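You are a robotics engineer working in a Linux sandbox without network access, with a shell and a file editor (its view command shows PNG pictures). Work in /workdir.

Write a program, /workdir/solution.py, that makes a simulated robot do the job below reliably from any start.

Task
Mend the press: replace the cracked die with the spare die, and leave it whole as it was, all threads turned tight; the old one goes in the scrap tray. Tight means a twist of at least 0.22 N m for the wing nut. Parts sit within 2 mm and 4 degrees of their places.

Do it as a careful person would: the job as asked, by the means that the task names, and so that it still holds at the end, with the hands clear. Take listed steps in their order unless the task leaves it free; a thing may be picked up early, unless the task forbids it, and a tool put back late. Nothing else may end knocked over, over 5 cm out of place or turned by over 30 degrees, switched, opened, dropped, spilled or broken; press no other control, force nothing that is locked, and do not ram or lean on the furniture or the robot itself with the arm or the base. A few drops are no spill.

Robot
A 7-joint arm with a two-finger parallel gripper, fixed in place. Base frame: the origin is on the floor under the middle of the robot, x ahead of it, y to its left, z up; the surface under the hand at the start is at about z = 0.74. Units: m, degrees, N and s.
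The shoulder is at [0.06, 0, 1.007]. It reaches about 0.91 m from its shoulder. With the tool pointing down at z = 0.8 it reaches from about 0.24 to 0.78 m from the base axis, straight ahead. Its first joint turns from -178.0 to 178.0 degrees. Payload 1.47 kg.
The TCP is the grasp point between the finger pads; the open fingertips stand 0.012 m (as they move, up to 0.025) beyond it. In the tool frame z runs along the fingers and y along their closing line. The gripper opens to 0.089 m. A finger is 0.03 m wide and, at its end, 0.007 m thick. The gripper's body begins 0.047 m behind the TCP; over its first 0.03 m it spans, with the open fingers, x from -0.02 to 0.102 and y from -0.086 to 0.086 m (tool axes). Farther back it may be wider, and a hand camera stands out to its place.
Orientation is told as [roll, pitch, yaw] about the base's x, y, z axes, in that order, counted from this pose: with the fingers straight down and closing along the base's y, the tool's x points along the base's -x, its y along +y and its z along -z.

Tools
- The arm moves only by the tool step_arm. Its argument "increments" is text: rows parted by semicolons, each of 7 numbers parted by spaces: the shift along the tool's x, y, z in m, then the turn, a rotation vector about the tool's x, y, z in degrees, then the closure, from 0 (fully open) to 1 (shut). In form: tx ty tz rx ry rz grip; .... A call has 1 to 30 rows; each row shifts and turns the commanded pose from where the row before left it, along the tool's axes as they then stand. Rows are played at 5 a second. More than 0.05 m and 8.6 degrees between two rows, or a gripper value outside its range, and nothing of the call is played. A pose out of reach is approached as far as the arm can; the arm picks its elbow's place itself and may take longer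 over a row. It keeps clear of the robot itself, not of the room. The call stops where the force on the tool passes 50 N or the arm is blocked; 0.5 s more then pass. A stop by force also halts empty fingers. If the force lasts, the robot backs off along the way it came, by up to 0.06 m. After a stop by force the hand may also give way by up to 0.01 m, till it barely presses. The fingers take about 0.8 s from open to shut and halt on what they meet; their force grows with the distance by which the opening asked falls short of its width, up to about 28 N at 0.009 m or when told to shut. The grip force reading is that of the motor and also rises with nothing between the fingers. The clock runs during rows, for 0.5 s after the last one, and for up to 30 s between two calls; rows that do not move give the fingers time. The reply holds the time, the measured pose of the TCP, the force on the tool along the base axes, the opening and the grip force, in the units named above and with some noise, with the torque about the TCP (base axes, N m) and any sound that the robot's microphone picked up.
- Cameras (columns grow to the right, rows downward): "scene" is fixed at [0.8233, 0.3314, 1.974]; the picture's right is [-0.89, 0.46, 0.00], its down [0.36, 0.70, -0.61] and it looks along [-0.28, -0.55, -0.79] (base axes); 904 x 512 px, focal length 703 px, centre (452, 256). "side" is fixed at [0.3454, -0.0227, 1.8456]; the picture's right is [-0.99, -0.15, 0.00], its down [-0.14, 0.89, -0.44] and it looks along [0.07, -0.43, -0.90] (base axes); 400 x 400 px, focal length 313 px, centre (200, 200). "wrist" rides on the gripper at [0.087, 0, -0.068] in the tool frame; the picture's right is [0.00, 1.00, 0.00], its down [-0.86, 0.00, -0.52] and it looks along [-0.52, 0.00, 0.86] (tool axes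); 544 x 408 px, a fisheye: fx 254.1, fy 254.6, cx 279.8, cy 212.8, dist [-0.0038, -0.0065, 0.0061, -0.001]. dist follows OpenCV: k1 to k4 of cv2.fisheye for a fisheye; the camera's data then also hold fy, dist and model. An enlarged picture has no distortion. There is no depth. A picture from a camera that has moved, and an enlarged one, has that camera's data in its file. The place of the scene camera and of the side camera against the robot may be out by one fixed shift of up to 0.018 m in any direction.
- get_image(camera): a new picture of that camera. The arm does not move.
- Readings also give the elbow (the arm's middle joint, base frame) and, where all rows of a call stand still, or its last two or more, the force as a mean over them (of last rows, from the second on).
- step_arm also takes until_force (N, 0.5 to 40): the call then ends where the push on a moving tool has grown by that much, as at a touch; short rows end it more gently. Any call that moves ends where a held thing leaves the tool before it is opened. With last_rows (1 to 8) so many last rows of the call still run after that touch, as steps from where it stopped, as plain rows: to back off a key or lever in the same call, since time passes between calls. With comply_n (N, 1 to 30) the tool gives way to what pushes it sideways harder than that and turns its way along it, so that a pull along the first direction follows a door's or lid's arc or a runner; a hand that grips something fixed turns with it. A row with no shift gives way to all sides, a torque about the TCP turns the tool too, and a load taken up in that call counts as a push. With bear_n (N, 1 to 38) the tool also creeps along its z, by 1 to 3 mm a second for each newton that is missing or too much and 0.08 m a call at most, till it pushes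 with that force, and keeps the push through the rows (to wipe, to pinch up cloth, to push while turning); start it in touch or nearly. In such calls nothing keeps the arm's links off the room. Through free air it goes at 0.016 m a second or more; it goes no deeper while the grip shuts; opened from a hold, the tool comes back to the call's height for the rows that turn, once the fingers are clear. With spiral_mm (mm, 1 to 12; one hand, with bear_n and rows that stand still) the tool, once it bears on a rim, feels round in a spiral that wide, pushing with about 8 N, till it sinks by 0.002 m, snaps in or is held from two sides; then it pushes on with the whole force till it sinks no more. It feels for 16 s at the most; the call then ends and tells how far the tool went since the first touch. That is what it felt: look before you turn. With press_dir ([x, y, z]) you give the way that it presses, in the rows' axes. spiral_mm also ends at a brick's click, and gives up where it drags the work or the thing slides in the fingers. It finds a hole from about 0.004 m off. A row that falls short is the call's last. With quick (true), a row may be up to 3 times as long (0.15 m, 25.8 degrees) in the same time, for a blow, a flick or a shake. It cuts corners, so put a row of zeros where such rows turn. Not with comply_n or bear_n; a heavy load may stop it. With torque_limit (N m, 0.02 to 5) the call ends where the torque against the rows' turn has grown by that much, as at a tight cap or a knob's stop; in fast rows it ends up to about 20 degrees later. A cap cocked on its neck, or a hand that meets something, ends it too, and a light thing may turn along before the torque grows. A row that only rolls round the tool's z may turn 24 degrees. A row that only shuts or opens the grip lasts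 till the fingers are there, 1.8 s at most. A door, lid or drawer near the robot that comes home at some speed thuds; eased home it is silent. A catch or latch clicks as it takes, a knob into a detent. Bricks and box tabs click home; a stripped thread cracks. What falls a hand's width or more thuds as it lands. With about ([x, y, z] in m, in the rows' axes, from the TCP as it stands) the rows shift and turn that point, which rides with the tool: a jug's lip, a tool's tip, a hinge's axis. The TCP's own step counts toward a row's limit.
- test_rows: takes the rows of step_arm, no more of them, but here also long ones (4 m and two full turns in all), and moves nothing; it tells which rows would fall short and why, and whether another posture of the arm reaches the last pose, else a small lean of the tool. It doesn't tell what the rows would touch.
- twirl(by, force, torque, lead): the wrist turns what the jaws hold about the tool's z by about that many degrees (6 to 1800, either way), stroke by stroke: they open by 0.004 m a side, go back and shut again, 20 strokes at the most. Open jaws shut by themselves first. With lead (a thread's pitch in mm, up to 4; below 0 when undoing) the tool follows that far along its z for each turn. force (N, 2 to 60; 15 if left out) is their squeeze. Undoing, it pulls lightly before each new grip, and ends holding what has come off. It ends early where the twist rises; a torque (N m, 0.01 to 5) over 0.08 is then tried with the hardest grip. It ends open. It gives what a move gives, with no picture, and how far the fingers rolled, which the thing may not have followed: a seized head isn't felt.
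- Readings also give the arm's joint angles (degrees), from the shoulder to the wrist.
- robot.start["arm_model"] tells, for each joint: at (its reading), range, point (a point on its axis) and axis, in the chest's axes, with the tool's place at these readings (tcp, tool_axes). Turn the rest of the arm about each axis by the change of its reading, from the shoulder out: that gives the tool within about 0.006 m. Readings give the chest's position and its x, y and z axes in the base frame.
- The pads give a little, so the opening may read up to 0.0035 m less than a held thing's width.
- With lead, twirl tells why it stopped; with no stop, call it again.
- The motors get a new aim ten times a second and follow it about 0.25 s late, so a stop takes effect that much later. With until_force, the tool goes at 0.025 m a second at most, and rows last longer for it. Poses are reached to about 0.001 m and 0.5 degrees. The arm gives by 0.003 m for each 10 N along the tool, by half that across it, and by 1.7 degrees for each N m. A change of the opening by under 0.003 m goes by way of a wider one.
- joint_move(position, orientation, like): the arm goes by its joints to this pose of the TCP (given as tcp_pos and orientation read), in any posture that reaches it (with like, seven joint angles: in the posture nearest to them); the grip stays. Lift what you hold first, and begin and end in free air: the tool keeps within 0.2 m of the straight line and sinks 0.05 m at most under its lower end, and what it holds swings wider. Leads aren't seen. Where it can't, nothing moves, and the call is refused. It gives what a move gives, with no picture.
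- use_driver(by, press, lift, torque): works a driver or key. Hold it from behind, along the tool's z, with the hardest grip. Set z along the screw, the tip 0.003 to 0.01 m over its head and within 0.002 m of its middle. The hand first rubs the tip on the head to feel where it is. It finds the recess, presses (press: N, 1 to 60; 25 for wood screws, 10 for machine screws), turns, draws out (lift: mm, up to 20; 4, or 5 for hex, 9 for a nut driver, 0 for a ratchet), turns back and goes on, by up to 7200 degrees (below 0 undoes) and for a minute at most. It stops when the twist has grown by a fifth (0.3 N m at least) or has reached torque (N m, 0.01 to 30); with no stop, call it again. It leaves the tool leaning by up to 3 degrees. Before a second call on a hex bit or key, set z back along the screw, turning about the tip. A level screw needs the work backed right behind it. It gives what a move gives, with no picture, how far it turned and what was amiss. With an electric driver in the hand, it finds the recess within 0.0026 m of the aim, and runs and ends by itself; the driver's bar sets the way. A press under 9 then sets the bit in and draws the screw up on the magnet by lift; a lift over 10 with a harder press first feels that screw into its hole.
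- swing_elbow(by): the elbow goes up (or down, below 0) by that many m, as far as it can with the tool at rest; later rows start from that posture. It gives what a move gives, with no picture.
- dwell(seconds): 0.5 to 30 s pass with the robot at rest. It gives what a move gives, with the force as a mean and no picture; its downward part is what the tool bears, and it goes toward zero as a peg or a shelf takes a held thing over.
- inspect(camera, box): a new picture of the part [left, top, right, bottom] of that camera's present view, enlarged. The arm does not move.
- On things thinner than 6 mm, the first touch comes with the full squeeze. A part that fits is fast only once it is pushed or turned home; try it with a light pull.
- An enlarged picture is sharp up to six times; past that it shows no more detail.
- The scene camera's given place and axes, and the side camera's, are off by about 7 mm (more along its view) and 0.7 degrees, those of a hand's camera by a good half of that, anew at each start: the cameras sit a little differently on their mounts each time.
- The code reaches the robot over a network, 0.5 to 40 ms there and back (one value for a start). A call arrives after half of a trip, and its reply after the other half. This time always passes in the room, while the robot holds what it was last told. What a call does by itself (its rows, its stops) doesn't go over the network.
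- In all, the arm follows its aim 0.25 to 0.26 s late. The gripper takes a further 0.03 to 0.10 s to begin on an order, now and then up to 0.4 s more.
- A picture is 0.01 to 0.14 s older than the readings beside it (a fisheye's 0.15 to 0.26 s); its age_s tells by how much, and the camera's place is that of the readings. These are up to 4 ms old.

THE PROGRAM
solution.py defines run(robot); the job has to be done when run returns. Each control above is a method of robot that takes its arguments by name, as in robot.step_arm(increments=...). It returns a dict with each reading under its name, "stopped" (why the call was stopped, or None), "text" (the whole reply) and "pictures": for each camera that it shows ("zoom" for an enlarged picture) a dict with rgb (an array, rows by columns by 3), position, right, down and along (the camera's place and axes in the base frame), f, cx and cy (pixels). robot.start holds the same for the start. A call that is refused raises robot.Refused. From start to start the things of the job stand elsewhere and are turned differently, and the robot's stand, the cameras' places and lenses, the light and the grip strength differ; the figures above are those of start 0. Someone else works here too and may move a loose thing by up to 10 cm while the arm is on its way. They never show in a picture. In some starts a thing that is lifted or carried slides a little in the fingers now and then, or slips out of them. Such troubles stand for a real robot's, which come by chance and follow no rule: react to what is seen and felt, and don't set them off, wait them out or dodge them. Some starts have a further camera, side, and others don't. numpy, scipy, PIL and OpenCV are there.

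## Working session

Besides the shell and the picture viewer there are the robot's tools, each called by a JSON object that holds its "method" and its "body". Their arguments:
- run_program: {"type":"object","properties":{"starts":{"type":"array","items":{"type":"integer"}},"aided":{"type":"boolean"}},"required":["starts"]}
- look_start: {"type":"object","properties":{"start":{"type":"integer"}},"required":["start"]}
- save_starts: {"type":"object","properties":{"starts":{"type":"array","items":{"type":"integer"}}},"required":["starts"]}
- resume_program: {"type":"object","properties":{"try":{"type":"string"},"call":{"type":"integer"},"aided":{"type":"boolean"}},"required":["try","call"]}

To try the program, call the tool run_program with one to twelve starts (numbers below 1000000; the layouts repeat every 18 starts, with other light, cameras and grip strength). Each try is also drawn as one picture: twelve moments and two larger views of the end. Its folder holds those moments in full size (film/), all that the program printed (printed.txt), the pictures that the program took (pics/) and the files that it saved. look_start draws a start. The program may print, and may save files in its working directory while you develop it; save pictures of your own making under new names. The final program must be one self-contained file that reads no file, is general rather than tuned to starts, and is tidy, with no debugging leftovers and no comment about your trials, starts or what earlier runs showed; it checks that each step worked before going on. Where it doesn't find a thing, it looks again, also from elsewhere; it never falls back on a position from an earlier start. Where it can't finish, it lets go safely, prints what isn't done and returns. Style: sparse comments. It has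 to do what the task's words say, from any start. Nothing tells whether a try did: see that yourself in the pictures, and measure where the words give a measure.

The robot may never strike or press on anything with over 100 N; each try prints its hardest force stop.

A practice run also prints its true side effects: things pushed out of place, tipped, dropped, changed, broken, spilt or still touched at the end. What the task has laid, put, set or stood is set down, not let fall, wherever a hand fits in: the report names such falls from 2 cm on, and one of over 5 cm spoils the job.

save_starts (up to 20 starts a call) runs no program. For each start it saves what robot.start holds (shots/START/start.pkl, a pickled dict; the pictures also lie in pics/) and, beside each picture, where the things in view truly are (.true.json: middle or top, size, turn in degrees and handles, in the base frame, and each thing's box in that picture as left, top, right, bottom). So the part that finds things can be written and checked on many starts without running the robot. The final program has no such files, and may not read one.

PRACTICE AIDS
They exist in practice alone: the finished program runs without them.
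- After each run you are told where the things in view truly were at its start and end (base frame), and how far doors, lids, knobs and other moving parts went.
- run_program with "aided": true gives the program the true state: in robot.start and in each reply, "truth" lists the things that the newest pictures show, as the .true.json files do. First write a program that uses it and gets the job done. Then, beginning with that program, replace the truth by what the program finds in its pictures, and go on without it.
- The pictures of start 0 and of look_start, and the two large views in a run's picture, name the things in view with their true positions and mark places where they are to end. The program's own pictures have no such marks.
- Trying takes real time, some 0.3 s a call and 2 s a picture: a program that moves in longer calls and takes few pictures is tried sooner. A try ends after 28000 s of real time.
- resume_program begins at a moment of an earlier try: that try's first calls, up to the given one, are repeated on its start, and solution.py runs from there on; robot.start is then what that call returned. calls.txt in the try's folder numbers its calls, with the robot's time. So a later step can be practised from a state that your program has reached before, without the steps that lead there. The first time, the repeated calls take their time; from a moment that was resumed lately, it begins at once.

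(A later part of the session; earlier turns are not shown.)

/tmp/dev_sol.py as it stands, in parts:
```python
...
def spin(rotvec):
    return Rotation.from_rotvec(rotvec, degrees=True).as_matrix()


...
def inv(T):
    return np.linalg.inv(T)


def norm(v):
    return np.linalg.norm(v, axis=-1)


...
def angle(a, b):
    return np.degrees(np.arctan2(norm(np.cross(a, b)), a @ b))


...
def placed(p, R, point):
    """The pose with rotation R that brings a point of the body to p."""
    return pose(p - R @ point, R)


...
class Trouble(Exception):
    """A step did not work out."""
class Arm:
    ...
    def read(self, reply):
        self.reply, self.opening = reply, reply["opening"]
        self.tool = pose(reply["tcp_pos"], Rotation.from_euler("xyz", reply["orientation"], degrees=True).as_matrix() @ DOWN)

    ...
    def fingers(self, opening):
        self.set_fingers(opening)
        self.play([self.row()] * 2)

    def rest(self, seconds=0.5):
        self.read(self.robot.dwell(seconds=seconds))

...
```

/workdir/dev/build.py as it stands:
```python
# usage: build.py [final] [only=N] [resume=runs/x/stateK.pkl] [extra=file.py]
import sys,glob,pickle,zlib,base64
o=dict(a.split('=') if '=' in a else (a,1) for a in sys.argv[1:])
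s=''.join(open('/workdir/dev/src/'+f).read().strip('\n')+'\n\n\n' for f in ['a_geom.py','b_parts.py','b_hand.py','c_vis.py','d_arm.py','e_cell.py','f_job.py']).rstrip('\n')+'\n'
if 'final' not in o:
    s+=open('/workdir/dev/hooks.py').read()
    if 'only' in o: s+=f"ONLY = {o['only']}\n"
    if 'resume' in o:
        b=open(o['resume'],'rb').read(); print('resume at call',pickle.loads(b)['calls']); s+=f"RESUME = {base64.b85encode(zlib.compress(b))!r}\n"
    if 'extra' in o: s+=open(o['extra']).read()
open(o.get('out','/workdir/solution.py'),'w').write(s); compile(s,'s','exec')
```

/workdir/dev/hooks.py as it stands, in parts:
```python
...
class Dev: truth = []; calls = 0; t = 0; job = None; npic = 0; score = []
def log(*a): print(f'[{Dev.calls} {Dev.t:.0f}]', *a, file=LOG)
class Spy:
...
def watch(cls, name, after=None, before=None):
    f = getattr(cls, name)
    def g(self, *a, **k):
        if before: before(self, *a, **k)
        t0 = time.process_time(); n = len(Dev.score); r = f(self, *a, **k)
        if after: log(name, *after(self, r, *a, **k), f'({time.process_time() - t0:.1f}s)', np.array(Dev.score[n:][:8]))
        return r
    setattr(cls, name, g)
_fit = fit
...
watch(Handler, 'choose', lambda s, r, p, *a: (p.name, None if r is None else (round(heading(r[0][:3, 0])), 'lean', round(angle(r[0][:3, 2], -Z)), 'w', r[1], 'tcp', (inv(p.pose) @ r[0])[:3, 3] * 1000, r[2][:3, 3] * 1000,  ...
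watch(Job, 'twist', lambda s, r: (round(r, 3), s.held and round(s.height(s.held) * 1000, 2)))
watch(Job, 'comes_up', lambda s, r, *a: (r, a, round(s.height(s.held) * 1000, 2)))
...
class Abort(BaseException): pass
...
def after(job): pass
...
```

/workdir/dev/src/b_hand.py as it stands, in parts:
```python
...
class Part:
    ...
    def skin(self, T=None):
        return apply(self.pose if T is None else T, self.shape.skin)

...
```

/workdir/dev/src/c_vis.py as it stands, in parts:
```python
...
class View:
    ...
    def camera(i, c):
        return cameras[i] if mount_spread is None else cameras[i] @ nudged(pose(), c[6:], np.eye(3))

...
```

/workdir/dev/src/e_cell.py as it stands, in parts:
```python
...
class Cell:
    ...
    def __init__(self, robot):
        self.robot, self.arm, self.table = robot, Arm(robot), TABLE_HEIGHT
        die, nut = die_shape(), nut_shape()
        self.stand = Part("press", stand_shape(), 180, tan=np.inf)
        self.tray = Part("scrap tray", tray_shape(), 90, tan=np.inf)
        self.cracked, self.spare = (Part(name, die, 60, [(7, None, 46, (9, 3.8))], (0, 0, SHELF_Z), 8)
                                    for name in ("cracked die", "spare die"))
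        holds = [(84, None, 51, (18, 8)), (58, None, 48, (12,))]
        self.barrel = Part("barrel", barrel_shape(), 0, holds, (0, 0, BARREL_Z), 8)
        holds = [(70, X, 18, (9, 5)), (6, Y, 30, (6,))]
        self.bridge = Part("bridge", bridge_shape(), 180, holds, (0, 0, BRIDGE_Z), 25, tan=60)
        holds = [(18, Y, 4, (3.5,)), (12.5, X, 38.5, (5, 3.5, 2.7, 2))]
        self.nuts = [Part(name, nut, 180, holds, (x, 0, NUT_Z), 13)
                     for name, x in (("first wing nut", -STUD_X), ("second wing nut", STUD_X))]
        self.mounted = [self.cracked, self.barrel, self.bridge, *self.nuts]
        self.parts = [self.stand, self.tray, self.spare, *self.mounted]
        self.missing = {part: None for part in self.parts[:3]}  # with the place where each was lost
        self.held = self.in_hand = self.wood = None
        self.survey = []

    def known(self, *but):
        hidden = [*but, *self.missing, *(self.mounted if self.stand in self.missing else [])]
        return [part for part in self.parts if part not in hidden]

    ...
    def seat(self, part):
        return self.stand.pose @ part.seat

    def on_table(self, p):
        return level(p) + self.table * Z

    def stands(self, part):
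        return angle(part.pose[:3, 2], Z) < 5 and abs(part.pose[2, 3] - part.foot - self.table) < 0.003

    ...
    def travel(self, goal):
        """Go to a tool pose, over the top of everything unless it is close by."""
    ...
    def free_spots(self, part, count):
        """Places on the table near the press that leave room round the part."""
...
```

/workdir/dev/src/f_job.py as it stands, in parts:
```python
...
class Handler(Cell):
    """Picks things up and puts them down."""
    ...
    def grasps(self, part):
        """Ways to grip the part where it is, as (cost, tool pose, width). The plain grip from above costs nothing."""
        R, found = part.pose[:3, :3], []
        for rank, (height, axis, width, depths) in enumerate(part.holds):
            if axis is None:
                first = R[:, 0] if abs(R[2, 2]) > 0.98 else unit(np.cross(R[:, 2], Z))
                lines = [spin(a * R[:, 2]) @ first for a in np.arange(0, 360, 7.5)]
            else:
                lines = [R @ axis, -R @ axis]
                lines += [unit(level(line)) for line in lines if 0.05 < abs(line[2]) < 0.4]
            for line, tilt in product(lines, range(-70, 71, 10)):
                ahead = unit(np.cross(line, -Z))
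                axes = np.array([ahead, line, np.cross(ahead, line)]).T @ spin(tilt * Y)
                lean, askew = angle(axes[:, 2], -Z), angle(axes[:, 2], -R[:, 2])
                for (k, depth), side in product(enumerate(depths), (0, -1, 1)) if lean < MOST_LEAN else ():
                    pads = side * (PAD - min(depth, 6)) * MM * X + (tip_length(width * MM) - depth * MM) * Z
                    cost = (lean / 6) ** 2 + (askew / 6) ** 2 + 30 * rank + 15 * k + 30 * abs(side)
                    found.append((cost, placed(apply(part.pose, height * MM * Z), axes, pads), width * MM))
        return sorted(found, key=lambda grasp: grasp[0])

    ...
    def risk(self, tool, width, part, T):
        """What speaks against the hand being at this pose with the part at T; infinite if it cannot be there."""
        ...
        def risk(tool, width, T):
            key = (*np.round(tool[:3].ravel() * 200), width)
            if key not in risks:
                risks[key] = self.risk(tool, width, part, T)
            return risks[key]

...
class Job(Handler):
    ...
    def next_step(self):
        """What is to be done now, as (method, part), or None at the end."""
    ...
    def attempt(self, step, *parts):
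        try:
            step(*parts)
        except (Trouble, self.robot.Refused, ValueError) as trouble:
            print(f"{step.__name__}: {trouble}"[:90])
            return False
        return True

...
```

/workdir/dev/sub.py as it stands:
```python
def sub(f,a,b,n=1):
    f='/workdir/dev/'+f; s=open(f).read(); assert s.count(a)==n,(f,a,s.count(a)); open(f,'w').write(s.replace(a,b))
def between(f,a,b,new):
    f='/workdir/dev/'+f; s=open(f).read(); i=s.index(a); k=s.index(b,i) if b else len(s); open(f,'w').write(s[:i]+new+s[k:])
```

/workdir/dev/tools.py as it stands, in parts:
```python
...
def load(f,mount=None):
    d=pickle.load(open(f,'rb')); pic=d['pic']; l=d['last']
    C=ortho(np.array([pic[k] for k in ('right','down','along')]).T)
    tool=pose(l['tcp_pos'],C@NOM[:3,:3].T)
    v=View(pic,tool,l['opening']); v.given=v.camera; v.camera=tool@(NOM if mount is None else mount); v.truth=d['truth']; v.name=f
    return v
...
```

```bash
cd /workdir/dev; cat > /tmp/e.py <<'EOF'
exec(open('sub.py').read())
sub('src/f_job.py', """                lean, askew = angle(axes[:, 2], -Z), angle(axes[:, 2], -R[:, 2])
""", """                lean, askew = angle(axes[:, 2], -Z), angle(axes[:, 2], -R[:, 2])
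                # To stand the part up the hand leans in turn, which it can do less far toward its camera.
                unmet = max(askew - (70 if axes[:, 0] @ R[:, 2] > 0 else 42), 0)
""")
sub('src/f_job.py', "(askew / 6) ** 2 + 30 * rank", "(askew / 6) ** 2 + 0.3 * unmet ** 2 + 30 * rank")
sub('hooks.py', "watch(Job, 'twist'", "watch(Handler, 'take_hold', lambda s, r, p: (p.name, s.arm.opening) if s.width > 0.005 else ('.',))\nwatch(Job, 'twist'")
sub('hooks.py', "        if after: log(name, *after(self, r, *a, **k),", "        if after and after(self, r, *a, **k) != ('.',): log(name, *after(self, r, *a, **k),")
sub('hooks.py', "    setattr(cls, name, g)", "    g.__name__ = name; setattr(cls, name, g)")
import glob, json, pickle
L={}
for n in range(18):
    t=[x for f in glob.glob(f'/workdir/shots/{n}/pics/*.true.json') for x in (lambda d: d if isinstance(d,list) else d.get('things',d))(json.load(open(f)))]
    L[n]=[x for x in t if x['name']=='spare die'][0]['centre'][:2]
open('layouts.py','w').write(f'''
LAYOUTS = {L}
def layout():
    t = [x for x in Dev.truth if x['name'] == 'spare die'][0]
    return min(LAYOUTS, key=lambda n: norm(np.array(LAYOUTS[n]) - t['centre'][:2]))
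''')
print(L)
EOF
python3 /tmp/e.py; cat > x_drop.py <<'EOF'
# deliberate drops (dev only). PLAN: layout -> (part index, kinds)
Dev.plan = None
_set_down = Handler.set_down
def set_down(self):
    arm, part = self.arm, self.held
    if not (Dev.plan and part is Dev.target and Dev.armed): return _set_down(self)
    kind, rng = Dev.plan.pop(0), Dev.rng; Dev.armed = False
    for _ in range(200):
        if kind == 't':
            spots = self.free_spots(part, 10); p = spots[rng.integers(min(5, len(spots)))] + (part.radius + rng.uniform(0.05, 0.08)) * Z
            R = spin(rng.uniform(0, 360) * Z) @ spin(rng.uniform(45, 70) * spin(rng.uniform(0, 360) * Z) @ X)
        else:
            d = rng.uniform(0.01, 0.05) if kind == 's' else rng.uniform(0.04, 0.12)
            p = self.on_table(self.seat(part)[:3, 3]) + spin(rng.uniform(0, 360) * Z) @ X * d
            p[2] = max([self.table + 0.2] + [o.skin()[:, 2].max() for o in self.known(part)]) + 0.03 + part.middle[2] + part.foot
            R = spin(rng.uniform(0, 360) * Z)
        T = placed(p, R, part.middle); tool = T @ inv(self.in_hand)
        if self.risk(tool, self.width, part, T) < np.inf: break
    self.travel(tool); log('DROP', kind, part.name, p * 1000, round(angle(R[:, 2], Z)))
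    hold, arm.hold = arm.hold, None
    arm.fingers(self.width + 0.03); arm.rest(1); arm.fingers(0); arm.hold = hold
    raise Trouble('dev drop')
Handler.set_down = set_down
_next2 = _next
def _next(self):
    s = _next2(self)
    if Dev.plan is None and Dev.step == 3:
        n = layout(); i, kinds = PLAN[n]; Dev.target, Dev.plan, Dev.rng, Dev.armed = self.parts[i], list(kinds), np.random.default_rng(n + SEED), True; log('LAYOUT', n)
    if Dev.plan is not None and not self.held and not self.missing:
        t = Dev.target
        if t not in self.mounted and (self.stands(t) or t is self.cracked and self.scrapped):
            if not Dev.plan: raise Abort('plan done')
            Dev.armed = True; self.scrapped = False
            return self.clear_away, t
    return s
def work(self):
    while (step := self.next_step()):
        if not self.attempt(*step): any(self.attempt(self.recover) for _ in range(2))
Job.work = work
LIMIT = 1300
EOF
cat layouts.py x_drop.py > /tmp/x.py; cat >> /tmp/x.py <<'EOF'
SEED = 0
# parts: 2 spare, 3 cracked, 4 barrel, 5 bridge, 6 first nut, 7 second nut
PLAN = {0:(7,'tttttt'),1:(7,'tttttt'),2:(7,'ststst'),3:(7,'ssssss'),4:(7,'pspsps'),5:(2,'tttttt'),6:(5,'ttttt'),7:(5,'sptsp'),8:(4,'tttt'),9:(4,'spsp'),10:(3,'spst'),11:(7,'tststs')}
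EOF
python3 build.py extra=/tmp/x.py
```

```text
{0: [0.519, -0.54], 1: [0.618, -0.457], 2: [0.487, -0.262], 3: [0.467, -0.307], 4: [0.51, -0.311], 5: [0.692, -0.288], 6: [0.493, -0.294], 7: [0.442, 0.239], 8: [0.403, -0.351], 9: [0.432, -0.158], 10: [0.663, -0.32], 11: [0.534, -0.37], 12: [0.626, -0.361], 13: [0.582, -0.272], 14: [0.517, -0.319], 15: [0.165, -0.377], 16: [0.438, -0.119], 17: [0.282, -0.371]}
```

{"method": "run_program", "body": {"starts": [126,127,128,129,130,131,132,133,134,135,136,137], "aided": true}}

```text
start 126: the program ran to its end; ended at 70 s after 50 calls; force stops 0; side effects: none; picture: runs/026_start126/film.png
truly, at the start (base frame, m): spare die middle [0.519, -0.54, 0.751], turned -83.0 degrees; brass barrel middle [0.332, -0.481, 0.862], turned -135.0 degrees; press bridge middle [0.332, -0.481, 0.936], turned -135.0 degrees; wing nut middle [0.375, -0.438, 0.929], turned -135.0 degrees; wing nut middle [0.29, -0.523, 0.929], turned -135.0 degrees; scrap tray top [0.173, -0.633, 0.744], turned -135.0 degrees
truly, at the end (base frame, m): spare die middle [0.519, -0.54, 0.751], turned -83.0 degrees; brass barrel middle [0.332, -0.481, 0.862], turned -135.0 degrees; press bridge middle [0.332, -0.481, 0.936], turned -135.0 degrees; wing nut middle [0.375, -0.438, 0.929], turned -135.0 degrees; wing nut middle [0.29, -0.523, 0.929], turned -135.0 degrees; scrap tray top [0.173, -0.633, 0.744], turned -135.0 degrees; press stand middle [0.332, -0.481, 0.836], turned -135.0 degrees; scrap tray middle [0.173, -0.633, 0.755], turned -135.0 degrees
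FAILED step 4 ValueError('The truth value of an array with more than one element is ambiguous. Use a.any() or a.al 50 69.9

start 127: the program ran to its end; ended at 70 s after 47 calls; force stops 0; side effects: none; picture: runs/026_start127/film.png
truly, at the start (base frame, m): spare die middle [0.618, -0.457, 0.751], turned 43.0 degrees; brass barrel middle [0.438, -0.516, 0.862], turned -135.0 degrees; press bridge middle [0.438, -0.516, 0.936], turned -135.0 degrees; wing nut middle [0.481, -0.474, 0.929], turned -135.0 degrees; wing nut middle [0.396, -0.559, 0.929], turned -135.0 degrees; scrap tray top [0.279, -0.668, 0.744], turned -135.0 degrees
truly, at the end (base frame, m): spare die middle [0.618, -0.457, 0.751], turned 43.0 degrees; brass barrel middle [0.438, -0.516, 0.862], turned -135.0 degrees; press bridge middle [0.438, -0.516, 0.936], turned -135.0 degrees; wing nut middle [0.481, -0.474, 0.929], turned -135.0 degrees; wing nut middle [0.396, -0.559, 0.929], turned -135.0 degrees; scrap tray top [0.279, -0.668, 0.744], turned -135.0 degrees; press stand middle [0.438, -0.516, 0.836], turned -135.0 degrees; scrap tray middle [0.279, -0.668, 0.755], turned -135.0 degrees; leaflet middle [0.784, -0.641, 0.873], turned -137.0 degrees
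FAILED step 4 ValueError('The truth value of an array with more than one element is ambiguous. Use a.any() or a.al 47 69.8

start 128: the program ran to its end; ended at 74 s after 49 calls; force stops 0; side effects: none; picture: runs/026_start128/film.png
truly, at the start (base frame, m): spare die middle [0.487, -0.262, 0.751], turned 121.0 degrees; brass barrel middle [0.403, -0.41, 0.862], turned -135.0 degrees; press bridge middle [0.403, -0.41, 0.936], turned -135.0 degrees; wing nut middle [0.445, -0.368, 0.929], turned -135.0 degrees; wing nut middle [0.361, -0.453, 0.929], turned -135.0 degrees; scrap tray top [0.244, -0.562, 0.744], turned -135.0 degrees; scrap tray middle [0.244, -0.562, 0.755], turned -135.0 degrees
truly, at the end (base frame, m): spare die middle [0.487, -0.262, 0.751], turned 121.0 degrees; brass barrel middle [0.403, -0.41, 0.862], turned -135.0 degrees; press bridge middle [0.403, -0.41, 0.936], turned -135.0 degrees; wing nut middle [0.445, -0.368, 0.929], turned -135.0 degrees; wing nut middle [0.361, -0.453, 0.929], turned -135.0 degrees; scrap tray top [0.244, -0.562, 0.744], turned -135.0 degrees; press stand middle [0.403, -0.41, 0.836], turned -135.0 degrees; leaflet middle [0.747, -0.437, 0.873], turned -154.0 degrees; scrap tray middle [0.244, -0.562, 0.755], turned -135.0 degrees
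FAILED step 4 ValueError('The truth value of an array with more than one element is ambiguous. Use a.any() or a.al 49 73.8

start 129: the program ran to its end; ended at 72 s after 47 calls; force stops 0; side effects: none; picture: runs/026_start129/film.png
truly, at the start (base frame, m): spare die middle [0.467, -0.307, 0.751], turned 22.0 degrees; brass barrel middle [0.474, -0.481, 0.862], turned -135.0 degrees; press bridge middle [0.474, -0.481, 0.936], turned -135.0 degrees; wing nut middle [0.516, -0.438, 0.929], turned -135.0 degrees; wing nut middle [0.431, -0.523, 0.929], turned -135.0 degrees; cracked die middle [0.474, -0.481, 0.815], turned -135.0 degrees; scrap tray top [0.315, -0.633, 0.744], turned -135.0 degrees
truly, at the end (base frame, m): spare die middle [0.467, -0.307, 0.751], turned 22.0 degrees; brass barrel middle [0.474, -0.481, 0.862], turned -135.0 degrees; press bridge middle [0.474, -0.481, 0.936], turned -135.0 degrees; wing nut middle [0.516, -0.438, 0.929], turned -135.0 degrees; wing nut middle [0.431, -0.523, 0.929], turned -135.0 degrees; cracked die middle [0.474, -0.481, 0.815], turned -135.0 degrees; scrap tray top [0.315, -0.633, 0.744], turned -135.0 degrees; press stand middle [0.474, -0.481, 0.836], turned -135.0 degrees; scrap tray middle [0.315, -0.633, 0.755], turned -135.0 degrees; leaflet middle [0.888, -0.513, 0.873], turned -148.0 degrees
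FAILED step 4 ValueError('The truth value of an array with more than one element is ambiguous. Use a.any() or a.al 47 72.1

start 130: the program ran to its end; ended at 69 s after 47 calls; force stops 0; side effects: none; picture: runs/026_start130/film.png
truly, at the start (base frame, m): spare die middle [0.51, -0.311, 0.751], turned -116.0 degrees; brass barrel middle [0.368, -0.446, 0.862], turned -135.0 degrees; press bridge middle [0.368, -0.446, 0.936], turned -135.0 degrees; wing nut middle [0.41, -0.403, 0.929], turned -135.0 degrees; wing nut middle [0.325, -0.488, 0.929], turned -135.0 degrees; scrap tray top [0.208, -0.598, 0.744], turned -135.0 degrees; press stand middle [0.368, -0.446, 0.836], turned -135.0 degrees
truly, at the end (base frame, m): spare die middle [0.51, -0.311, 0.751], turned -116.0 degrees; brass barrel middle [0.368, -0.446, 0.862], turned -135.0 degrees; press bridge middle [0.368, -0.446, 0.936], turned -135.0 degrees; wing nut middle [0.41, -0.403, 0.929], turned -135.0 degrees; wing nut middle [0.325, -0.488, 0.929], turned -135.0 degrees; scrap tray top [0.208, -0.598, 0.744], turned -135.0 degrees; press stand middle [0.368, -0.446, 0.836], turned -135.0 degrees; scrap tray middle [0.208, -0.598, 0.755], turned -135.0 degrees; leaflet middle [0.752, -0.459, 0.873], turned -147.0 degrees
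FAILED step 4 ValueError('The truth value of an array with more than one element is ambiguous. Use a.any() or a.al 47 68.9

start 131: the program ran to its end; ended at 75 s after 49 calls; force stops 0; side effects: none; picture: runs/026_start131/film.png
truly, at the start (base frame, m): spare die middle [0.692, -0.288, 0.751], turned 108.0 degrees; brass barrel middle [0.474, -0.41, 0.862], turned -135.0 degrees; press bridge middle [0.474, -0.41, 0.936], turned -135.0 degrees; wing nut middle [0.516, -0.368, 0.929], turned -135.0 degrees; wing nut middle [0.431, -0.453, 0.929], turned -135.0 degrees; scrap tray top [0.315, -0.562, 0.744], turned -135.0 degrees
truly, at the end (base frame, m): spare die middle [0.692, -0.288, 0.751], turned 108.0 degrees; brass barrel middle [0.474, -0.41, 0.862], turned -135.0 degrees; press bridge middle [0.474, -0.41, 0.936], turned -135.0 degrees; wing nut middle [0.516, -0.368, 0.929], turned -135.0 degrees; wing nut middle [0.431, -0.453, 0.929], turned -135.0 degrees; cracked die middle [0.474, -0.41, 0.815], turned -135.0 degrees; scrap tray top [0.315, -0.562, 0.744], turned -135.0 degrees; press stand middle [0.474, -0.41, 0.836], turned -135.0 degrees; leaflet middle [0.909, -0.449, 0.873], turned -125.0 degrees
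FAILED step 4 ValueError('The truth value of an array with more than one element is ambiguous. Use a.any() or a.al 49 75.4

start 132: the program ran to its end; ended at 71 s after 48 calls; force stops 0; side effects: none; picture: runs/026_start132/film.png
truly, at the start (base frame, m): spare die middle [0.493, -0.294, 0.751], turned 43.0 degrees; brass barrel middle [0.368, -0.446, 0.862], turned -135.0 degrees; press bridge middle [0.368, -0.446, 0.936], turned -135.0 degrees; wing nut middle [0.41, -0.403, 0.929], turned -135.0 degrees; wing nut middle [0.325, -0.488, 0.929], turned -135.0 degrees; scrap tray top [0.208, -0.598, 0.744], turned -135.0 degrees; scrap tray middle [0.208, -0.598, 0.755], turned -135.0 degrees; press stand middle [0.368, -0.446, 0.836], turned -135.0 degrees
truly, at the end (base frame, m): spare die middle [0.493, -0.294, 0.751], turned 43.0 degrees; brass barrel middle [0.368, -0.446, 0.862], turned -135.0 degrees; press bridge middle [0.368, -0.446, 0.936], turned -135.0 degrees; wing nut middle [0.41, -0.403, 0.929], turned -135.0 degrees; wing nut middle [0.325, -0.488, 0.929], turned -135.0 degrees; scrap tray top [0.208, -0.598, 0.744], turned -135.0 degrees; press stand middle [0.368, -0.446, 0.836], turned -135.0 degrees; scrap tray middle [0.208, -0.598, 0.755], turned -135.0 degrees; leaflet middle [0.772, -0.443, 0.873], turned -119.0 degrees
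FAILED step 4 ValueError('The truth value of an array with more than one element is ambiguous. Use a.any() or a.al 48 70.6

start 133: the program ran to its end; ended at 70 s after 47 calls; force stops 0; side effects: none; picture: runs/026_start133/film.png
truly, at the start (base frame, m): spare die middle [0.442, 0.239, 0.751], turned -84.0 degrees; brass barrel middle [0.525, 0.045, 0.862], turned -90.0 degrees; press bridge middle [0.525, 0.045, 0.936], turned -90.0 degrees; wing nut middle [0.525, 0.105, 0.929], turned -90.0 degrees; wing nut middle [0.525, -0.015, 0.929], turned -90.0 degrees; scrap tray top [0.52, -0.175, 0.744], turned -90.0 degrees; scrap tray middle [0.52, -0.175, 0.755], turned -90.0 degrees; press stand middle [0.525, 0.045, 0.836], turned -90.0 degrees
truly, at the end (base frame, m): spare die middle [0.442, 0.239, 0.751], turned -84.0 degrees; brass barrel middle [0.525, 0.045, 0.862], turned -90.0 degrees; press bridge middle [0.525, 0.045, 0.936], turned -90.0 degrees; wing nut middle [0.525, 0.105, 0.929], turned -90.0 degrees; wing nut middle [0.525, -0.015, 0.929], turned -90.0 degrees; scrap tray top [0.52, -0.175, 0.744], turned -90.0 degrees; press stand middle [0.525, 0.045, 0.836], turned -90.0 degrees; scrap tray middle [0.52, -0.175, 0.755], turned -90.0 degrees
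FAILED step 4 ValueError('The truth value of an array with more than one element is ambiguous. Use a.any() or a.al 47 69.5

start 134: the program ran to its end; ended at 71 s after 48 calls; force stops 0; side effects: none; picture: runs/026_start134/film.png
truly, at the start (base frame, m): spare die middle [0.403, -0.351, 0.751], turned 33.0 degrees; brass barrel middle [0.332, -0.481, 0.862], turned -135.0 degrees; press bridge middle [0.332, -0.481, 0.936], turned -135.0 degrees; wing nut middle [0.375, -0.438, 0.929], turned -135.0 degrees; wing nut middle [0.29, -0.523, 0.929], turned -135.0 degrees; scrap tray top [0.173, -0.633, 0.744], turned -135.0 degrees; press stand middle [0.332, -0.481, 0.836], turned -135.0 degrees
truly, at the end (base frame, m): spare die middle [0.403, -0.351, 0.751], turned 33.0 degrees; brass barrel middle [0.332, -0.481, 0.862], turned -135.0 degrees; press bridge middle [0.332, -0.481, 0.936], turned -135.0 degrees; wing nut middle [0.375, -0.438, 0.929], turned -135.0 degrees; wing nut middle [0.29, -0.523, 0.929], turned -135.0 degrees; scrap tray top [0.173, -0.633, 0.744], turned -135.0 degrees; press stand middle [0.332, -0.481, 0.836], turned -135.0 degrees; leaflet middle [0.663, -0.554, 0.873], turned -151.0 degrees; scrap tray middle [0.173, -0.633, 0.755], turned -135.0 degrees
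FAILED step 4 ValueError('The truth value of an array with more than one element is ambiguous. Use a.any() or a.al 48 71.1

start 135: the program ran to its end; ended at 73 s after 48 calls; force stops 0; side effects: none; picture: runs/026_start135/film.png
truly, at the start (base frame, m): spare die middle [0.432, -0.158, 0.751], turned -45.0 degrees; brass barrel middle [0.403, -0.41, 0.862], turned -135.0 degrees; press bridge middle [0.403, -0.41, 0.936], turned -135.0 degrees; wing nut middle [0.445, -0.368, 0.929], turned -135.0 degrees; wing nut middle [0.361, -0.453, 0.929], turned -135.0 degrees; scrap tray top [0.244, -0.562, 0.744], turned -135.0 degrees; press stand middle [0.403, -0.41, 0.836], turned -135.0 degrees
truly, at the end (base frame, m): spare die middle [0.432, -0.158, 0.751], turned -45.0 degrees; brass barrel middle [0.403, -0.41, 0.862], turned -135.0 degrees; press bridge middle [0.403, -0.41, 0.936], turned -135.0 degrees; wing nut middle [0.445, -0.368, 0.929], turned -135.0 degrees; wing nut middle [0.361, -0.453, 0.929], turned -135.0 degrees; scrap tray top [0.244, -0.562, 0.744], turned -135.0 degrees; press stand middle [0.403, -0.41, 0.836], turned -135.0 degrees; scrap tray middle [0.244, -0.562, 0.755], turned -135.0 degrees; leaflet middle [0.849, -0.365, 0.873], turned -149.0 degrees
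FAILED step 4 ValueError('The truth value of an array with more than one element is ambiguous. Use a.any() or a.al 48 72.5

start 136: the program ran to its end; ended at 72 s after 47 calls; force stops 0; side effects: none; picture: runs/026_start136/film.png
truly, at the start (base frame, m): spare die middle [0.663, -0.32, 0.751], turned 6.0 degrees; brass barrel middle [0.474, -0.481, 0.862], turned -135.0 degrees; press bridge middle [0.474, -0.481, 0.936], turned -135.0 degrees; wing nut middle [0.516, -0.439, 0.929], turned -135.0 degrees; wing nut middle [0.431, -0.523, 0.929], turned -135.0 degrees; cracked die middle [0.474, -0.481, 0.815], turned -135.0 degrees; scrap tray top [0.315, -0.633, 0.744], turned -135.0 degrees
truly, at the end (base frame, m): spare die middle [0.663, -0.32, 0.751], turned 6.0 degrees; brass barrel middle [0.474, -0.481, 0.862], turned -135.0 degrees; press bridge middle [0.474, -0.481, 0.936], turned -135.0 degrees; wing nut middle [0.516, -0.439, 0.929], turned -135.0 degrees; wing nut middle [0.431, -0.523, 0.929], turned -135.0 degrees; cracked die middle [0.474, -0.481, 0.815], turned -135.0 degrees; scrap tray top [0.315, -0.633, 0.744], turned -135.0 degrees; press stand middle [0.474, -0.481, 0.836], turned -135.0 degrees; scrap tray middle [0.315, -0.633, 0.755], turned -135.0 degrees; leaflet middle [0.855, -0.548, 0.873], turned -146.0 degrees
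FAILED step 4 ValueError('The truth value of an array with more than one element is ambiguous. Use a.any() or a.al 47 72.5

start 137: the program ran to its end; ended at 69 s after 47 calls; force stops 0; side effects: none; picture: runs/026_start137/film.png
truly, at the start (base frame, m): spare die middle [0.534, -0.37, 0.751], turned 57.0 degrees; brass barrel middle [0.438, -0.516, 0.862], turned -135.0 degrees; press bridge middle [0.438, -0.516, 0.936], turned -135.0 degrees; wing nut middle [0.481, -0.474, 0.929], turned -135.0 degrees; wing nut middle [0.396, -0.559, 0.929], turned -135.0 degrees; scrap tray top [0.279, -0.668, 0.744], turned -135.0 degrees
truly, at the end (base frame, m): spare die middle [0.534, -0.37, 0.751], turned 57.0 degrees; brass barrel middle [0.438, -0.516, 0.862], turned -135.0 degrees; press bridge middle [0.438, -0.516, 0.936], turned -135.0 degrees; wing nut middle [0.481, -0.474, 0.929], turned -135.0 degrees; wing nut middle [0.396, -0.559, 0.929], turned -135.0 degrees; scrap tray top [0.279, -0.668, 0.744], turned -135.0 degrees; press stand middle [0.438, -0.516, 0.836], turned -135.0 degrees; scrap tray middle [0.279, -0.668, 0.755], turned -135.0 degrees; leaflet middle [0.876, -0.488, 0.873], turned -128.0 degrees
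FAILED step 4 ValueError('The truth value of an array with more than one element is ambiguous. Use a.any() or a.al 47 69.4
```

```bash
cd /workdir/dev; cat > /tmp/e.py <<'EOF'
exec(open('sub.py').read())
sub('hooks.py', "        if after and after(self, r, *a, **k) != ('.',): log", "        if after and after(self, r, *a, **k): log")
sub('hooks.py', "if s.width > 0.005 else ('.',))", "if s.width > 0.005 else ())")
EOF
python3 /tmp/e.py; python3 build.py extra=/tmp/x.py; grep -B8 "^ValueError" ../runs/026_start126/log.txt | cut -c1-150 | tail -5
```

```text
    ~~~~~~~~~~^^^^^^^^^^^^^^^^
  File "solution.py", line 1479, in g
    if after and after(self, r, *a, **k) != ('.',): log(name, *after(self, r, *a, **k), f'({time.process_time() - t0:.1f}s)', np.array(Dev.score[n:][:
                 ^^^^^^^^^^^^^^^^^^^^^^^^^^^^^^^^^
ValueError: The truth value of an array with more than one element is ambiguous. Use a.any() or a.all()
```

{"method": "run_program", "body": {"starts": [126,127,128,129,130,131,132,133,134,135,136,137], "aided": true}}

```text
start 126: the program ran to its end; ended at 739 s after 411 calls; force stops 0; side effects: none; picture: runs/027_start126/film.png
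truly, at the start (base frame, m): spare die middle [0.519, -0.54, 0.751], turned -83.0 degrees; brass barrel middle [0.332, -0.481, 0.862], turned -135.0 degrees; press bridge middle [0.332, -0.481, 0.936], turned -135.0 degrees; wing nut middle [0.375, -0.438, 0.929], turned -135.0 degrees; wing nut middle [0.29, -0.523, 0.929], turned -135.0 degrees; scrap tray top [0.173, -0.633, 0.744], turned -135.0 degrees
truly, at the end (base frame, m): spare die middle [0.519, -0.54, 0.751], turned -83.0 degrees; brass barrel middle [0.332, -0.481, 0.862], turned -135.0 degrees; press bridge middle [0.332, -0.481, 0.937], turned -135.0 degrees; wing nut middle [0.183, -0.389, 0.751], turned 46.0 degrees; wing nut middle [0.29, -0.523, 0.929], turned -135.0 degrees; scrap tray top [0.173, -0.633, 0.744], turned -135.0 degrees; press stand middle [0.332, -0.481, 0.836], turned -135.0 degrees; scrap tray middle [0.173, -0.633, 0.755], turned -135.0 degrees
FAILED step 21 Abort('plan done') 411 737.4

start 127: the program ran to its end; ended at 771 s after 411 calls; force stops 0; side effects: none; picture: runs/027_start127/film.png
truly, at the start (base frame, m): spare die middle [0.618, -0.457, 0.751], turned 43.0 degrees; brass barrel middle [0.438, -0.516, 0.862], turned -135.0 degrees; press bridge middle [0.438, -0.516, 0.936], turned -135.0 degrees; wing nut middle [0.481, -0.474, 0.929], turned -135.0 degrees; wing nut middle [0.396, -0.559, 0.929], turned -135.0 degrees; scrap tray top [0.279, -0.668, 0.744], turned -135.0 degrees
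truly, at the end (base frame, m): spare die middle [0.618, -0.457, 0.751], turned 43.0 degrees; brass barrel middle [0.438, -0.515, 0.862], turned -135.0 degrees; press bridge middle [0.438, -0.515, 0.937], turned -135.0 degrees; wing nut middle [0.318, -0.408, 0.751], turned -60.0 degrees; wing nut middle [0.396, -0.558, 0.929], turned -135.0 degrees; cracked die middle [0.438, -0.515, 0.815], turned -135.0 degrees; scrap tray top [0.279, -0.668, 0.744], turned -135.0 degrees; press stand middle [0.438, -0.515, 0.836], turned -135.0 degrees; scrap tray middle [0.279, -0.668, 0.755], turned -135.0 degrees
FAILED step 20 Abort('plan done') 411 770.5

start 128: the program ran to its end; ended at 947 s after 462 calls; force stops 0; side effects: none; picture: runs/027_start128/film.png
truly, at the start (base frame, m): spare die middle [0.487, -0.262, 0.751], turned 121.0 degrees; brass barrel middle [0.403, -0.41, 0.862], turned -135.0 degrees; press bridge middle [0.403, -0.41, 0.936], turned -135.0 degrees; wing nut middle [0.445, -0.368, 0.929], turned -135.0 degrees; wing nut middle [0.361, -0.453, 0.929], turned -135.0 degrees; scrap tray top [0.244, -0.562, 0.744], turned -135.0 degrees; scrap tray middle [0.244, -0.562, 0.755], turned -135.0 degrees
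truly, at the end (base frame, m): spare die middle [0.487, -0.262, 0.751], turned 121.0 degrees; brass barrel middle [0.403, -0.41, 0.862], turned -135.0 degrees; press bridge middle [0.403, -0.41, 0.937], turned -135.0 degrees; wing nut middle [0.28, -0.303, 0.751], turned 150.0 degrees; wing nut middle [0.361, -0.452, 0.929], turned -135.0 degrees; cracked die middle [0.403, -0.41, 0.815], turned -135.0 degrees; scrap tray top [0.244, -0.562, 0.744], turned -135.0 degrees; press stand middle [0.403, -0.41, 0.836], turned -135.0 degrees; scrap tray middle [0.244, -0.562, 0.755], turned -135.0 degrees
solution.py:1048: RuntimeWarning: Mean of empty slice.
  return (q[6] / 130) ** 2 + 3 * tight ** 2 + 8 * self.unseen(skin[skin[:, 2] < self.table + 0.28]).mean()
  ret = ret.dtype.type(ret / rcount)
FAILED step 20 Abort('plan done') 462 946.8

start 129: the program ran to its end; ended at 759 s after 405 calls; force stops 0; side effects: none; picture: runs/027_start129/film.png
truly, at the start (base frame, m): spare die middle [0.467, -0.307, 0.751], turned 22.0 degrees; brass barrel middle [0.474, -0.481, 0.862], turned -135.0 degrees; press bridge middle [0.474, -0.481, 0.936], turned -135.0 degrees; wing nut middle [0.516, -0.438, 0.929], turned -135.0 degrees; wing nut middle [0.431, -0.523, 0.929], turned -135.0 degrees; cracked die middle [0.474, -0.481, 0.815], turned -135.0 degrees; scrap tray top [0.315, -0.633, 0.744], turned -135.0 degrees
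truly, at the end (base frame, m): spare die middle [0.467, -0.307, 0.751], turned 22.0 degrees; brass barrel middle [0.475, -0.481, 0.862], turned -135.0 degrees; press bridge middle [0.474, -0.481, 0.937], turned -135.0 degrees; wing nut middle [0.354, -0.37, 0.751], turned -60.0 degrees; wing nut middle [0.431, -0.523, 0.929], turned -135.0 degrees; cracked die middle [0.474, -0.481, 0.815], turned -135.0 degrees; scrap tray top [0.315, -0.633, 0.744], turned -135.0 degrees; press stand middle [0.474, -0.481, 0.836], turned -135.0 degrees; scrap tray middle [0.315, -0.633, 0.755], turned -135.0 degrees
solution.py:1048: RuntimeWarning: Mean of empty slice.
  return (q[6] / 130) ** 2 + 3 * tight ** 2 + 8 * self.unseen(skin[skin[:, 2] < self.table + 0.28]).mean()
  ret = ret.dtype.type(ret / rcount)
FAILED step 21 Abort('plan done') 405 759.1

start 130: the program ran to its end; ended at 1319 s after 659 calls; force stops 0; side effects: none; picture: runs/027_start130/film.png
truly, at the start (base frame, m): spare die middle [0.51, -0.311, 0.751], turned -116.0 degrees; brass barrel middle [0.368, -0.446, 0.862], turned -135.0 degrees; press bridge middle [0.368, -0.446, 0.936], turned -135.0 degrees; wing nut middle [0.41, -0.403, 0.929], turned -135.0 degrees; wing nut middle [0.325, -0.488, 0.929], turned -135.0 degrees; scrap tray top [0.208, -0.598, 0.744], turned -135.0 degrees; press stand middle [0.368, -0.446, 0.836], turned -135.0 degrees
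truly, at the end (base frame, m): spare die middle [0.51, -0.311, 0.751], turned -116.0 degrees; brass barrel middle [0.368, -0.445, 0.862], turned -135.0 degrees; press bridge middle [0.368, -0.446, 0.937], turned -135.0 degrees; wing nut middle [0.156, -0.217, 0.749], turned 102.0 degrees; wing nut middle [0.325, -0.488, 0.929], turned -135.0 degrees; scrap tray top [0.208, -0.598, 0.744], turned -135.0 degrees; press stand middle [0.368, -0.445, 0.836], turned -135.0 degrees
solution.py:1048: RuntimeWarning: Mean of empty slice.
  return (q[6] / 130) ** 2 + 3 * tight ** 2 + 8 * self.unseen(skin[skin[:, 2] < self.table + 0.28]).mean()
  ret = ret.dtype.type(ret / rcount)
FAILED step 30 Abort('limit') 659 1318.8

start 131: the program ran to its end; ended at 448 s after 260 calls; force stops 0; side effects: none; picture: runs/027_start131/film.png
truly, at the start (base frame, m): spare die middle [0.692, -0.288, 0.751], turned 108.0 degrees; brass barrel middle [0.474, -0.41, 0.862], turned -135.0 degrees; press bridge middle [0.474, -0.41, 0.936], turned -135.0 degrees; wing nut middle [0.516, -0.368, 0.929], turned -135.0 degrees; wing nut middle [0.431, -0.453, 0.929], turned -135.0 degrees; scrap tray top [0.315, -0.562, 0.744], turned -135.0 degrees
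truly, at the end (base frame, m): spare die middle [0.268, -0.375, 0.751], turned -16.0 degrees; brass barrel middle [0.474, -0.41, 0.862], turned -135.0 degrees; press bridge middle [0.474, -0.41, 0.936], turned -135.0 degrees; wing nut middle [0.516, -0.368, 0.929], turned -135.0 degrees; wing nut middle [0.431, -0.453, 0.929], turned -135.0 degrees; scrap tray top [0.315, -0.562, 0.744], turned -135.0 degrees; scrap tray middle [0.315, -0.562, 0.755], turned -135.0 degrees; press stand middle [0.474, -0.41, 0.836], turned -135.0 degrees
FAILED step 15 Abort('plan done') 260 446.2

start 132: the program ran to its end; ended at 1315 s after 588 calls; force stops 0; side effects: none; picture: runs/027_start132/film.png
truly, at the start (base frame, m): spare die middle [0.493, -0.294, 0.751], turned 43.0 degrees; brass barrel middle [0.368, -0.446, 0.862], turned -135.0 degrees; press bridge middle [0.368, -0.446, 0.936], turned -135.0 degrees; wing nut middle [0.41, -0.403, 0.929], turned -135.0 degrees; wing nut middle [0.325, -0.488, 0.929], turned -135.0 degrees; scrap tray top [0.208, -0.598, 0.744], turned -135.0 degrees; scrap tray middle [0.208, -0.598, 0.755], turned -135.0 degrees; press stand middle [0.368, -0.446, 0.836], turned -135.0 degrees
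truly, at the end (base frame, m): spare die middle [0.493, -0.294, 0.751], turned 43.0 degrees; brass barrel middle [0.367, -0.445, 0.862], turned -135.0 degrees; press bridge middle [0.438, -0.335, 0.782], turned -62.0 degrees; wing nut middle [0.248, -0.335, 0.751], turned -60.0 degrees; wing nut middle [0.307, -0.275, 0.751], turned -30.0 degrees; cracked die middle [0.367, -0.445, 0.815], turned -135.0 degrees; scrap tray top [0.208, -0.598, 0.744], turned -135.0 degrees; press stand middle [0.367, -0.445, 0.836], turned -135.0 degrees
FAILED step 36 Abort('limit') 588 1315.0

start 133: the program ran to its end; ended at 1221 s after 560 calls; force stops 0; side effects: press bridge was dropped, not set down; picture: runs/027_start133/film.png
truly, at the start (base frame, m): spare die middle [0.442, 0.239, 0.751], turned -84.0 degrees; brass barrel middle [0.525, 0.045, 0.862], turned -90.0 degrees; press bridge middle [0.525, 0.045, 0.936], turned -90.0 degrees; wing nut middle [0.525, 0.105, 0.929], turned -90.0 degrees; wing nut middle [0.525, -0.015, 0.929], turned -90.0 degrees; scrap tray top [0.52, -0.175, 0.744], turned -90.0 degrees; scrap tray middle [0.52, -0.175, 0.755], turned -90.0 degrees; press stand middle [0.525, 0.045, 0.836], turned -90.0 degrees
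truly, at the end (base frame, m): spare die middle [0.442, 0.239, 0.751], turned -84.0 degrees; brass barrel middle [0.525, 0.045, 0.862], turned -90.0 degrees; press bridge middle [0.335, 0.145, 0.788], turned -150.0 degrees; wing nut middle [0.365, -0.035, 0.751], turned 150.0 degrees; wing nut middle [0.33, 0.044, 0.751], turned -168.0 degrees; scrap tray top [0.52, -0.175, 0.744], turned -90.0 degrees; press stand middle [0.525, 0.045, 0.836], turned -90.0 degrees; scrap tray middle [0.52, -0.175, 0.755], turned -90.0 degrees
solution.py:1048: RuntimeWarning: Mean of empty slice.
  return (q[6] / 130) ** 2 + 3 * tight ** 2 + 8 * self.unseen(skin[skin[:, 2] < self.table + 0.28]).mean()
  ret = ret.dtype.type(ret / rcount)
FAILED step 20 Abort('plan done') 560 1220.7

start 134: the program ran to its end; ended at 1310 s after 676 calls; force stops 0; side effects: press barrel on the floor; picture: runs/027_start134/film.png
truly, at the start (base frame, m): spare die middle [0.403, -0.351, 0.751], turned 33.0 degrees; brass barrel middle [0.332, -0.481, 0.862], turned -135.0 degrees; press bridge middle [0.332, -0.481, 0.936], turned -135.0 degrees; wing nut middle [0.375, -0.438, 0.929], turned -135.0 degrees; wing nut middle [0.29, -0.523, 0.929], turned -135.0 degrees; scrap tray top [0.173, -0.633, 0.744], turned -135.0 degrees; press stand middle [0.332, -0.481, 0.836], turned -135.0 degrees
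truly, at the end (base frame, m): spare die middle [0.403, -0.351, 0.751], turned 33.0 degrees; brass barrel middle [0.638, 1.58, 0.026], turned -11.0 degrees; press bridge middle [0.121, -0.431, 0.788], turned -150.0 degrees; wing nut middle [0.212, -0.371, 0.751], turned -60.0 degrees; wing nut middle [0.283, -0.303, 0.751], turned -8.0 degrees; cracked die middle [0.332, -0.481, 0.815], turned -135.0 degrees; scrap tray top [0.173, -0.633, 0.744], turned -135.0 degrees
FAILED step 15 Abort('limit') 676 1310.0

start 135: the program ran to its end; ended at 1371 s after 708 calls; force stops 0; side effects: none; picture: runs/027_start135/film.png
truly, at the start (base frame, m): spare die middle [0.432, -0.158, 0.751], turned -45.0 degrees; brass barrel middle [0.403, -0.41, 0.862], turned -135.0 degrees; press bridge middle [0.403, -0.41, 0.936], turned -135.0 degrees; wing nut middle [0.445, -0.368, 0.929], turned -135.0 degrees; wing nut middle [0.361, -0.453, 0.929], turned -135.0 degrees; scrap tray top [0.244, -0.562, 0.744], turned -135.0 degrees; press stand middle [0.403, -0.41, 0.836], turned -135.0 degrees
truly, at the end (base frame, m): spare die middle [0.432, -0.158, 0.751], turned -45.0 degrees; brass barrel middle [0.757, -0.674, 0.766], turned -132.0 degrees; press bridge middle [0.603, -0.21, 0.788], turned -120.0 degrees; wing nut middle [0.284, -0.3, 0.751], turned -60.0 degrees; wing nut middle [0.344, -0.24, 0.751], turned -30.0 degrees; cracked die middle [0.403, -0.409, 0.815], turned -135.0 degrees; scrap tray top [0.244, -0.562, 0.744], turned -135.0 degrees; press stand middle [0.403, -0.409, 0.836], turned -135.0 degrees; leaflet middle [0.849, -0.365, 0.873], turned -149.0 degrees; scrap tray middle [0.244, -0.562, 0.755], turned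 -135.0 degrees
solution.py:1048: RuntimeWarning: Mean of empty slice.
  return (q[6] / 130) ** 2 + 3 * tight ** 2 + 8 * self.unseen(skin[skin[:, 2] < self.table + 0.28]).mean()
  ret = ret.dtype.type(ret / rcount)
FAILED step 13 Abort('limit') 708 1371.1

start 136: the program ran to its end; ended at 1394 s after 712 calls; force stops 0; side effects: press die old was dropped, not set down; picture: runs/027_start136/film.png
truly, at the start (base frame, m): spare die middle [0.663, -0.32, 0.751], turned 6.0 degrees; brass barrel middle [0.474, -0.481, 0.862], turned -135.0 degrees; press bridge middle [0.474, -0.481, 0.936], turned -135.0 degrees; wing nut middle [0.516, -0.439, 0.929], turned -135.0 degrees; wing nut middle [0.431, -0.523, 0.929], turned -135.0 degrees; cracked die middle [0.474, -0.481, 0.815], turned -135.0 degrees; scrap tray top [0.315, -0.633, 0.744], turned -135.0 degrees
truly, at the end (base frame, m): spare die middle [0.663, -0.32, 0.751], turned 6.0 degrees; brass barrel middle [0.284, -0.43, 0.784], turned -119.0 degrees; press bridge middle [0.504, -0.211, 0.788], turned -90.0 degrees; wing nut middle [0.354, -0.371, 0.751], turned -60.0 degrees; wing nut middle [0.414, -0.312, 0.751], turned -30.0 degrees; scrap tray top [0.315, -0.633, 0.744], turned -135.0 degrees; press stand middle [0.473, -0.481, 0.836], turned -135.0 degrees; leaflet middle [0.856, -0.548, 0.873], turned -146.0 degrees; scrap tray middle [0.315, -0.633, 0.755], turned -135.0 degrees
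FAILED step 18 Abort('limit') 712 1394.0

start 137: the program ran to its end; ended at 768 s after 405 calls; force stops 0; side effects: none; picture: runs/027_start137/film.png
truly, at the start (base frame, m): spare die middle [0.534, -0.37, 0.751], turned 57.0 degrees; brass barrel middle [0.438, -0.516, 0.862], turned -135.0 degrees; press bridge middle [0.438, -0.516, 0.936], turned -135.0 degrees; wing nut middle [0.481, -0.474, 0.929], turned -135.0 degrees; wing nut middle [0.396, -0.559, 0.929], turned -135.0 degrees; scrap tray top [0.279, -0.668, 0.744], turned -135.0 degrees
truly, at the end (base frame, m): spare die middle [0.534, -0.37, 0.751], turned 57.0 degrees; brass barrel middle [0.438, -0.516, 0.862], turned -135.0 degrees; press bridge middle [0.438, -0.516, 0.937], turned -135.0 degrees; wing nut middle [0.318, -0.406, 0.751], turned -60.0 degrees; wing nut middle [0.396, -0.558, 0.929], turned -135.0 degrees; cracked die middle [0.438, -0.516, 0.815], turned -135.0 degrees; scrap tray top [0.279, -0.668, 0.744], turned -135.0 degrees; press stand middle [0.438, -0.516, 0.836], turned -135.0 degrees; scrap tray middle [0.279, -0.668, 0.755], turned -135.0 degrees
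solution.py:1048: RuntimeWarning: Mean of empty slice.
  return (q[6] / 130) ** 2 + 3 * tight ** 2 + 8 * self.unseen(skin[skin[:, 2] < self.table + 0.28]).mean()
  ret = ret.dtype.type(ret / rcount)
FAILED step 20 Abort('plan done') 405 767.7
```

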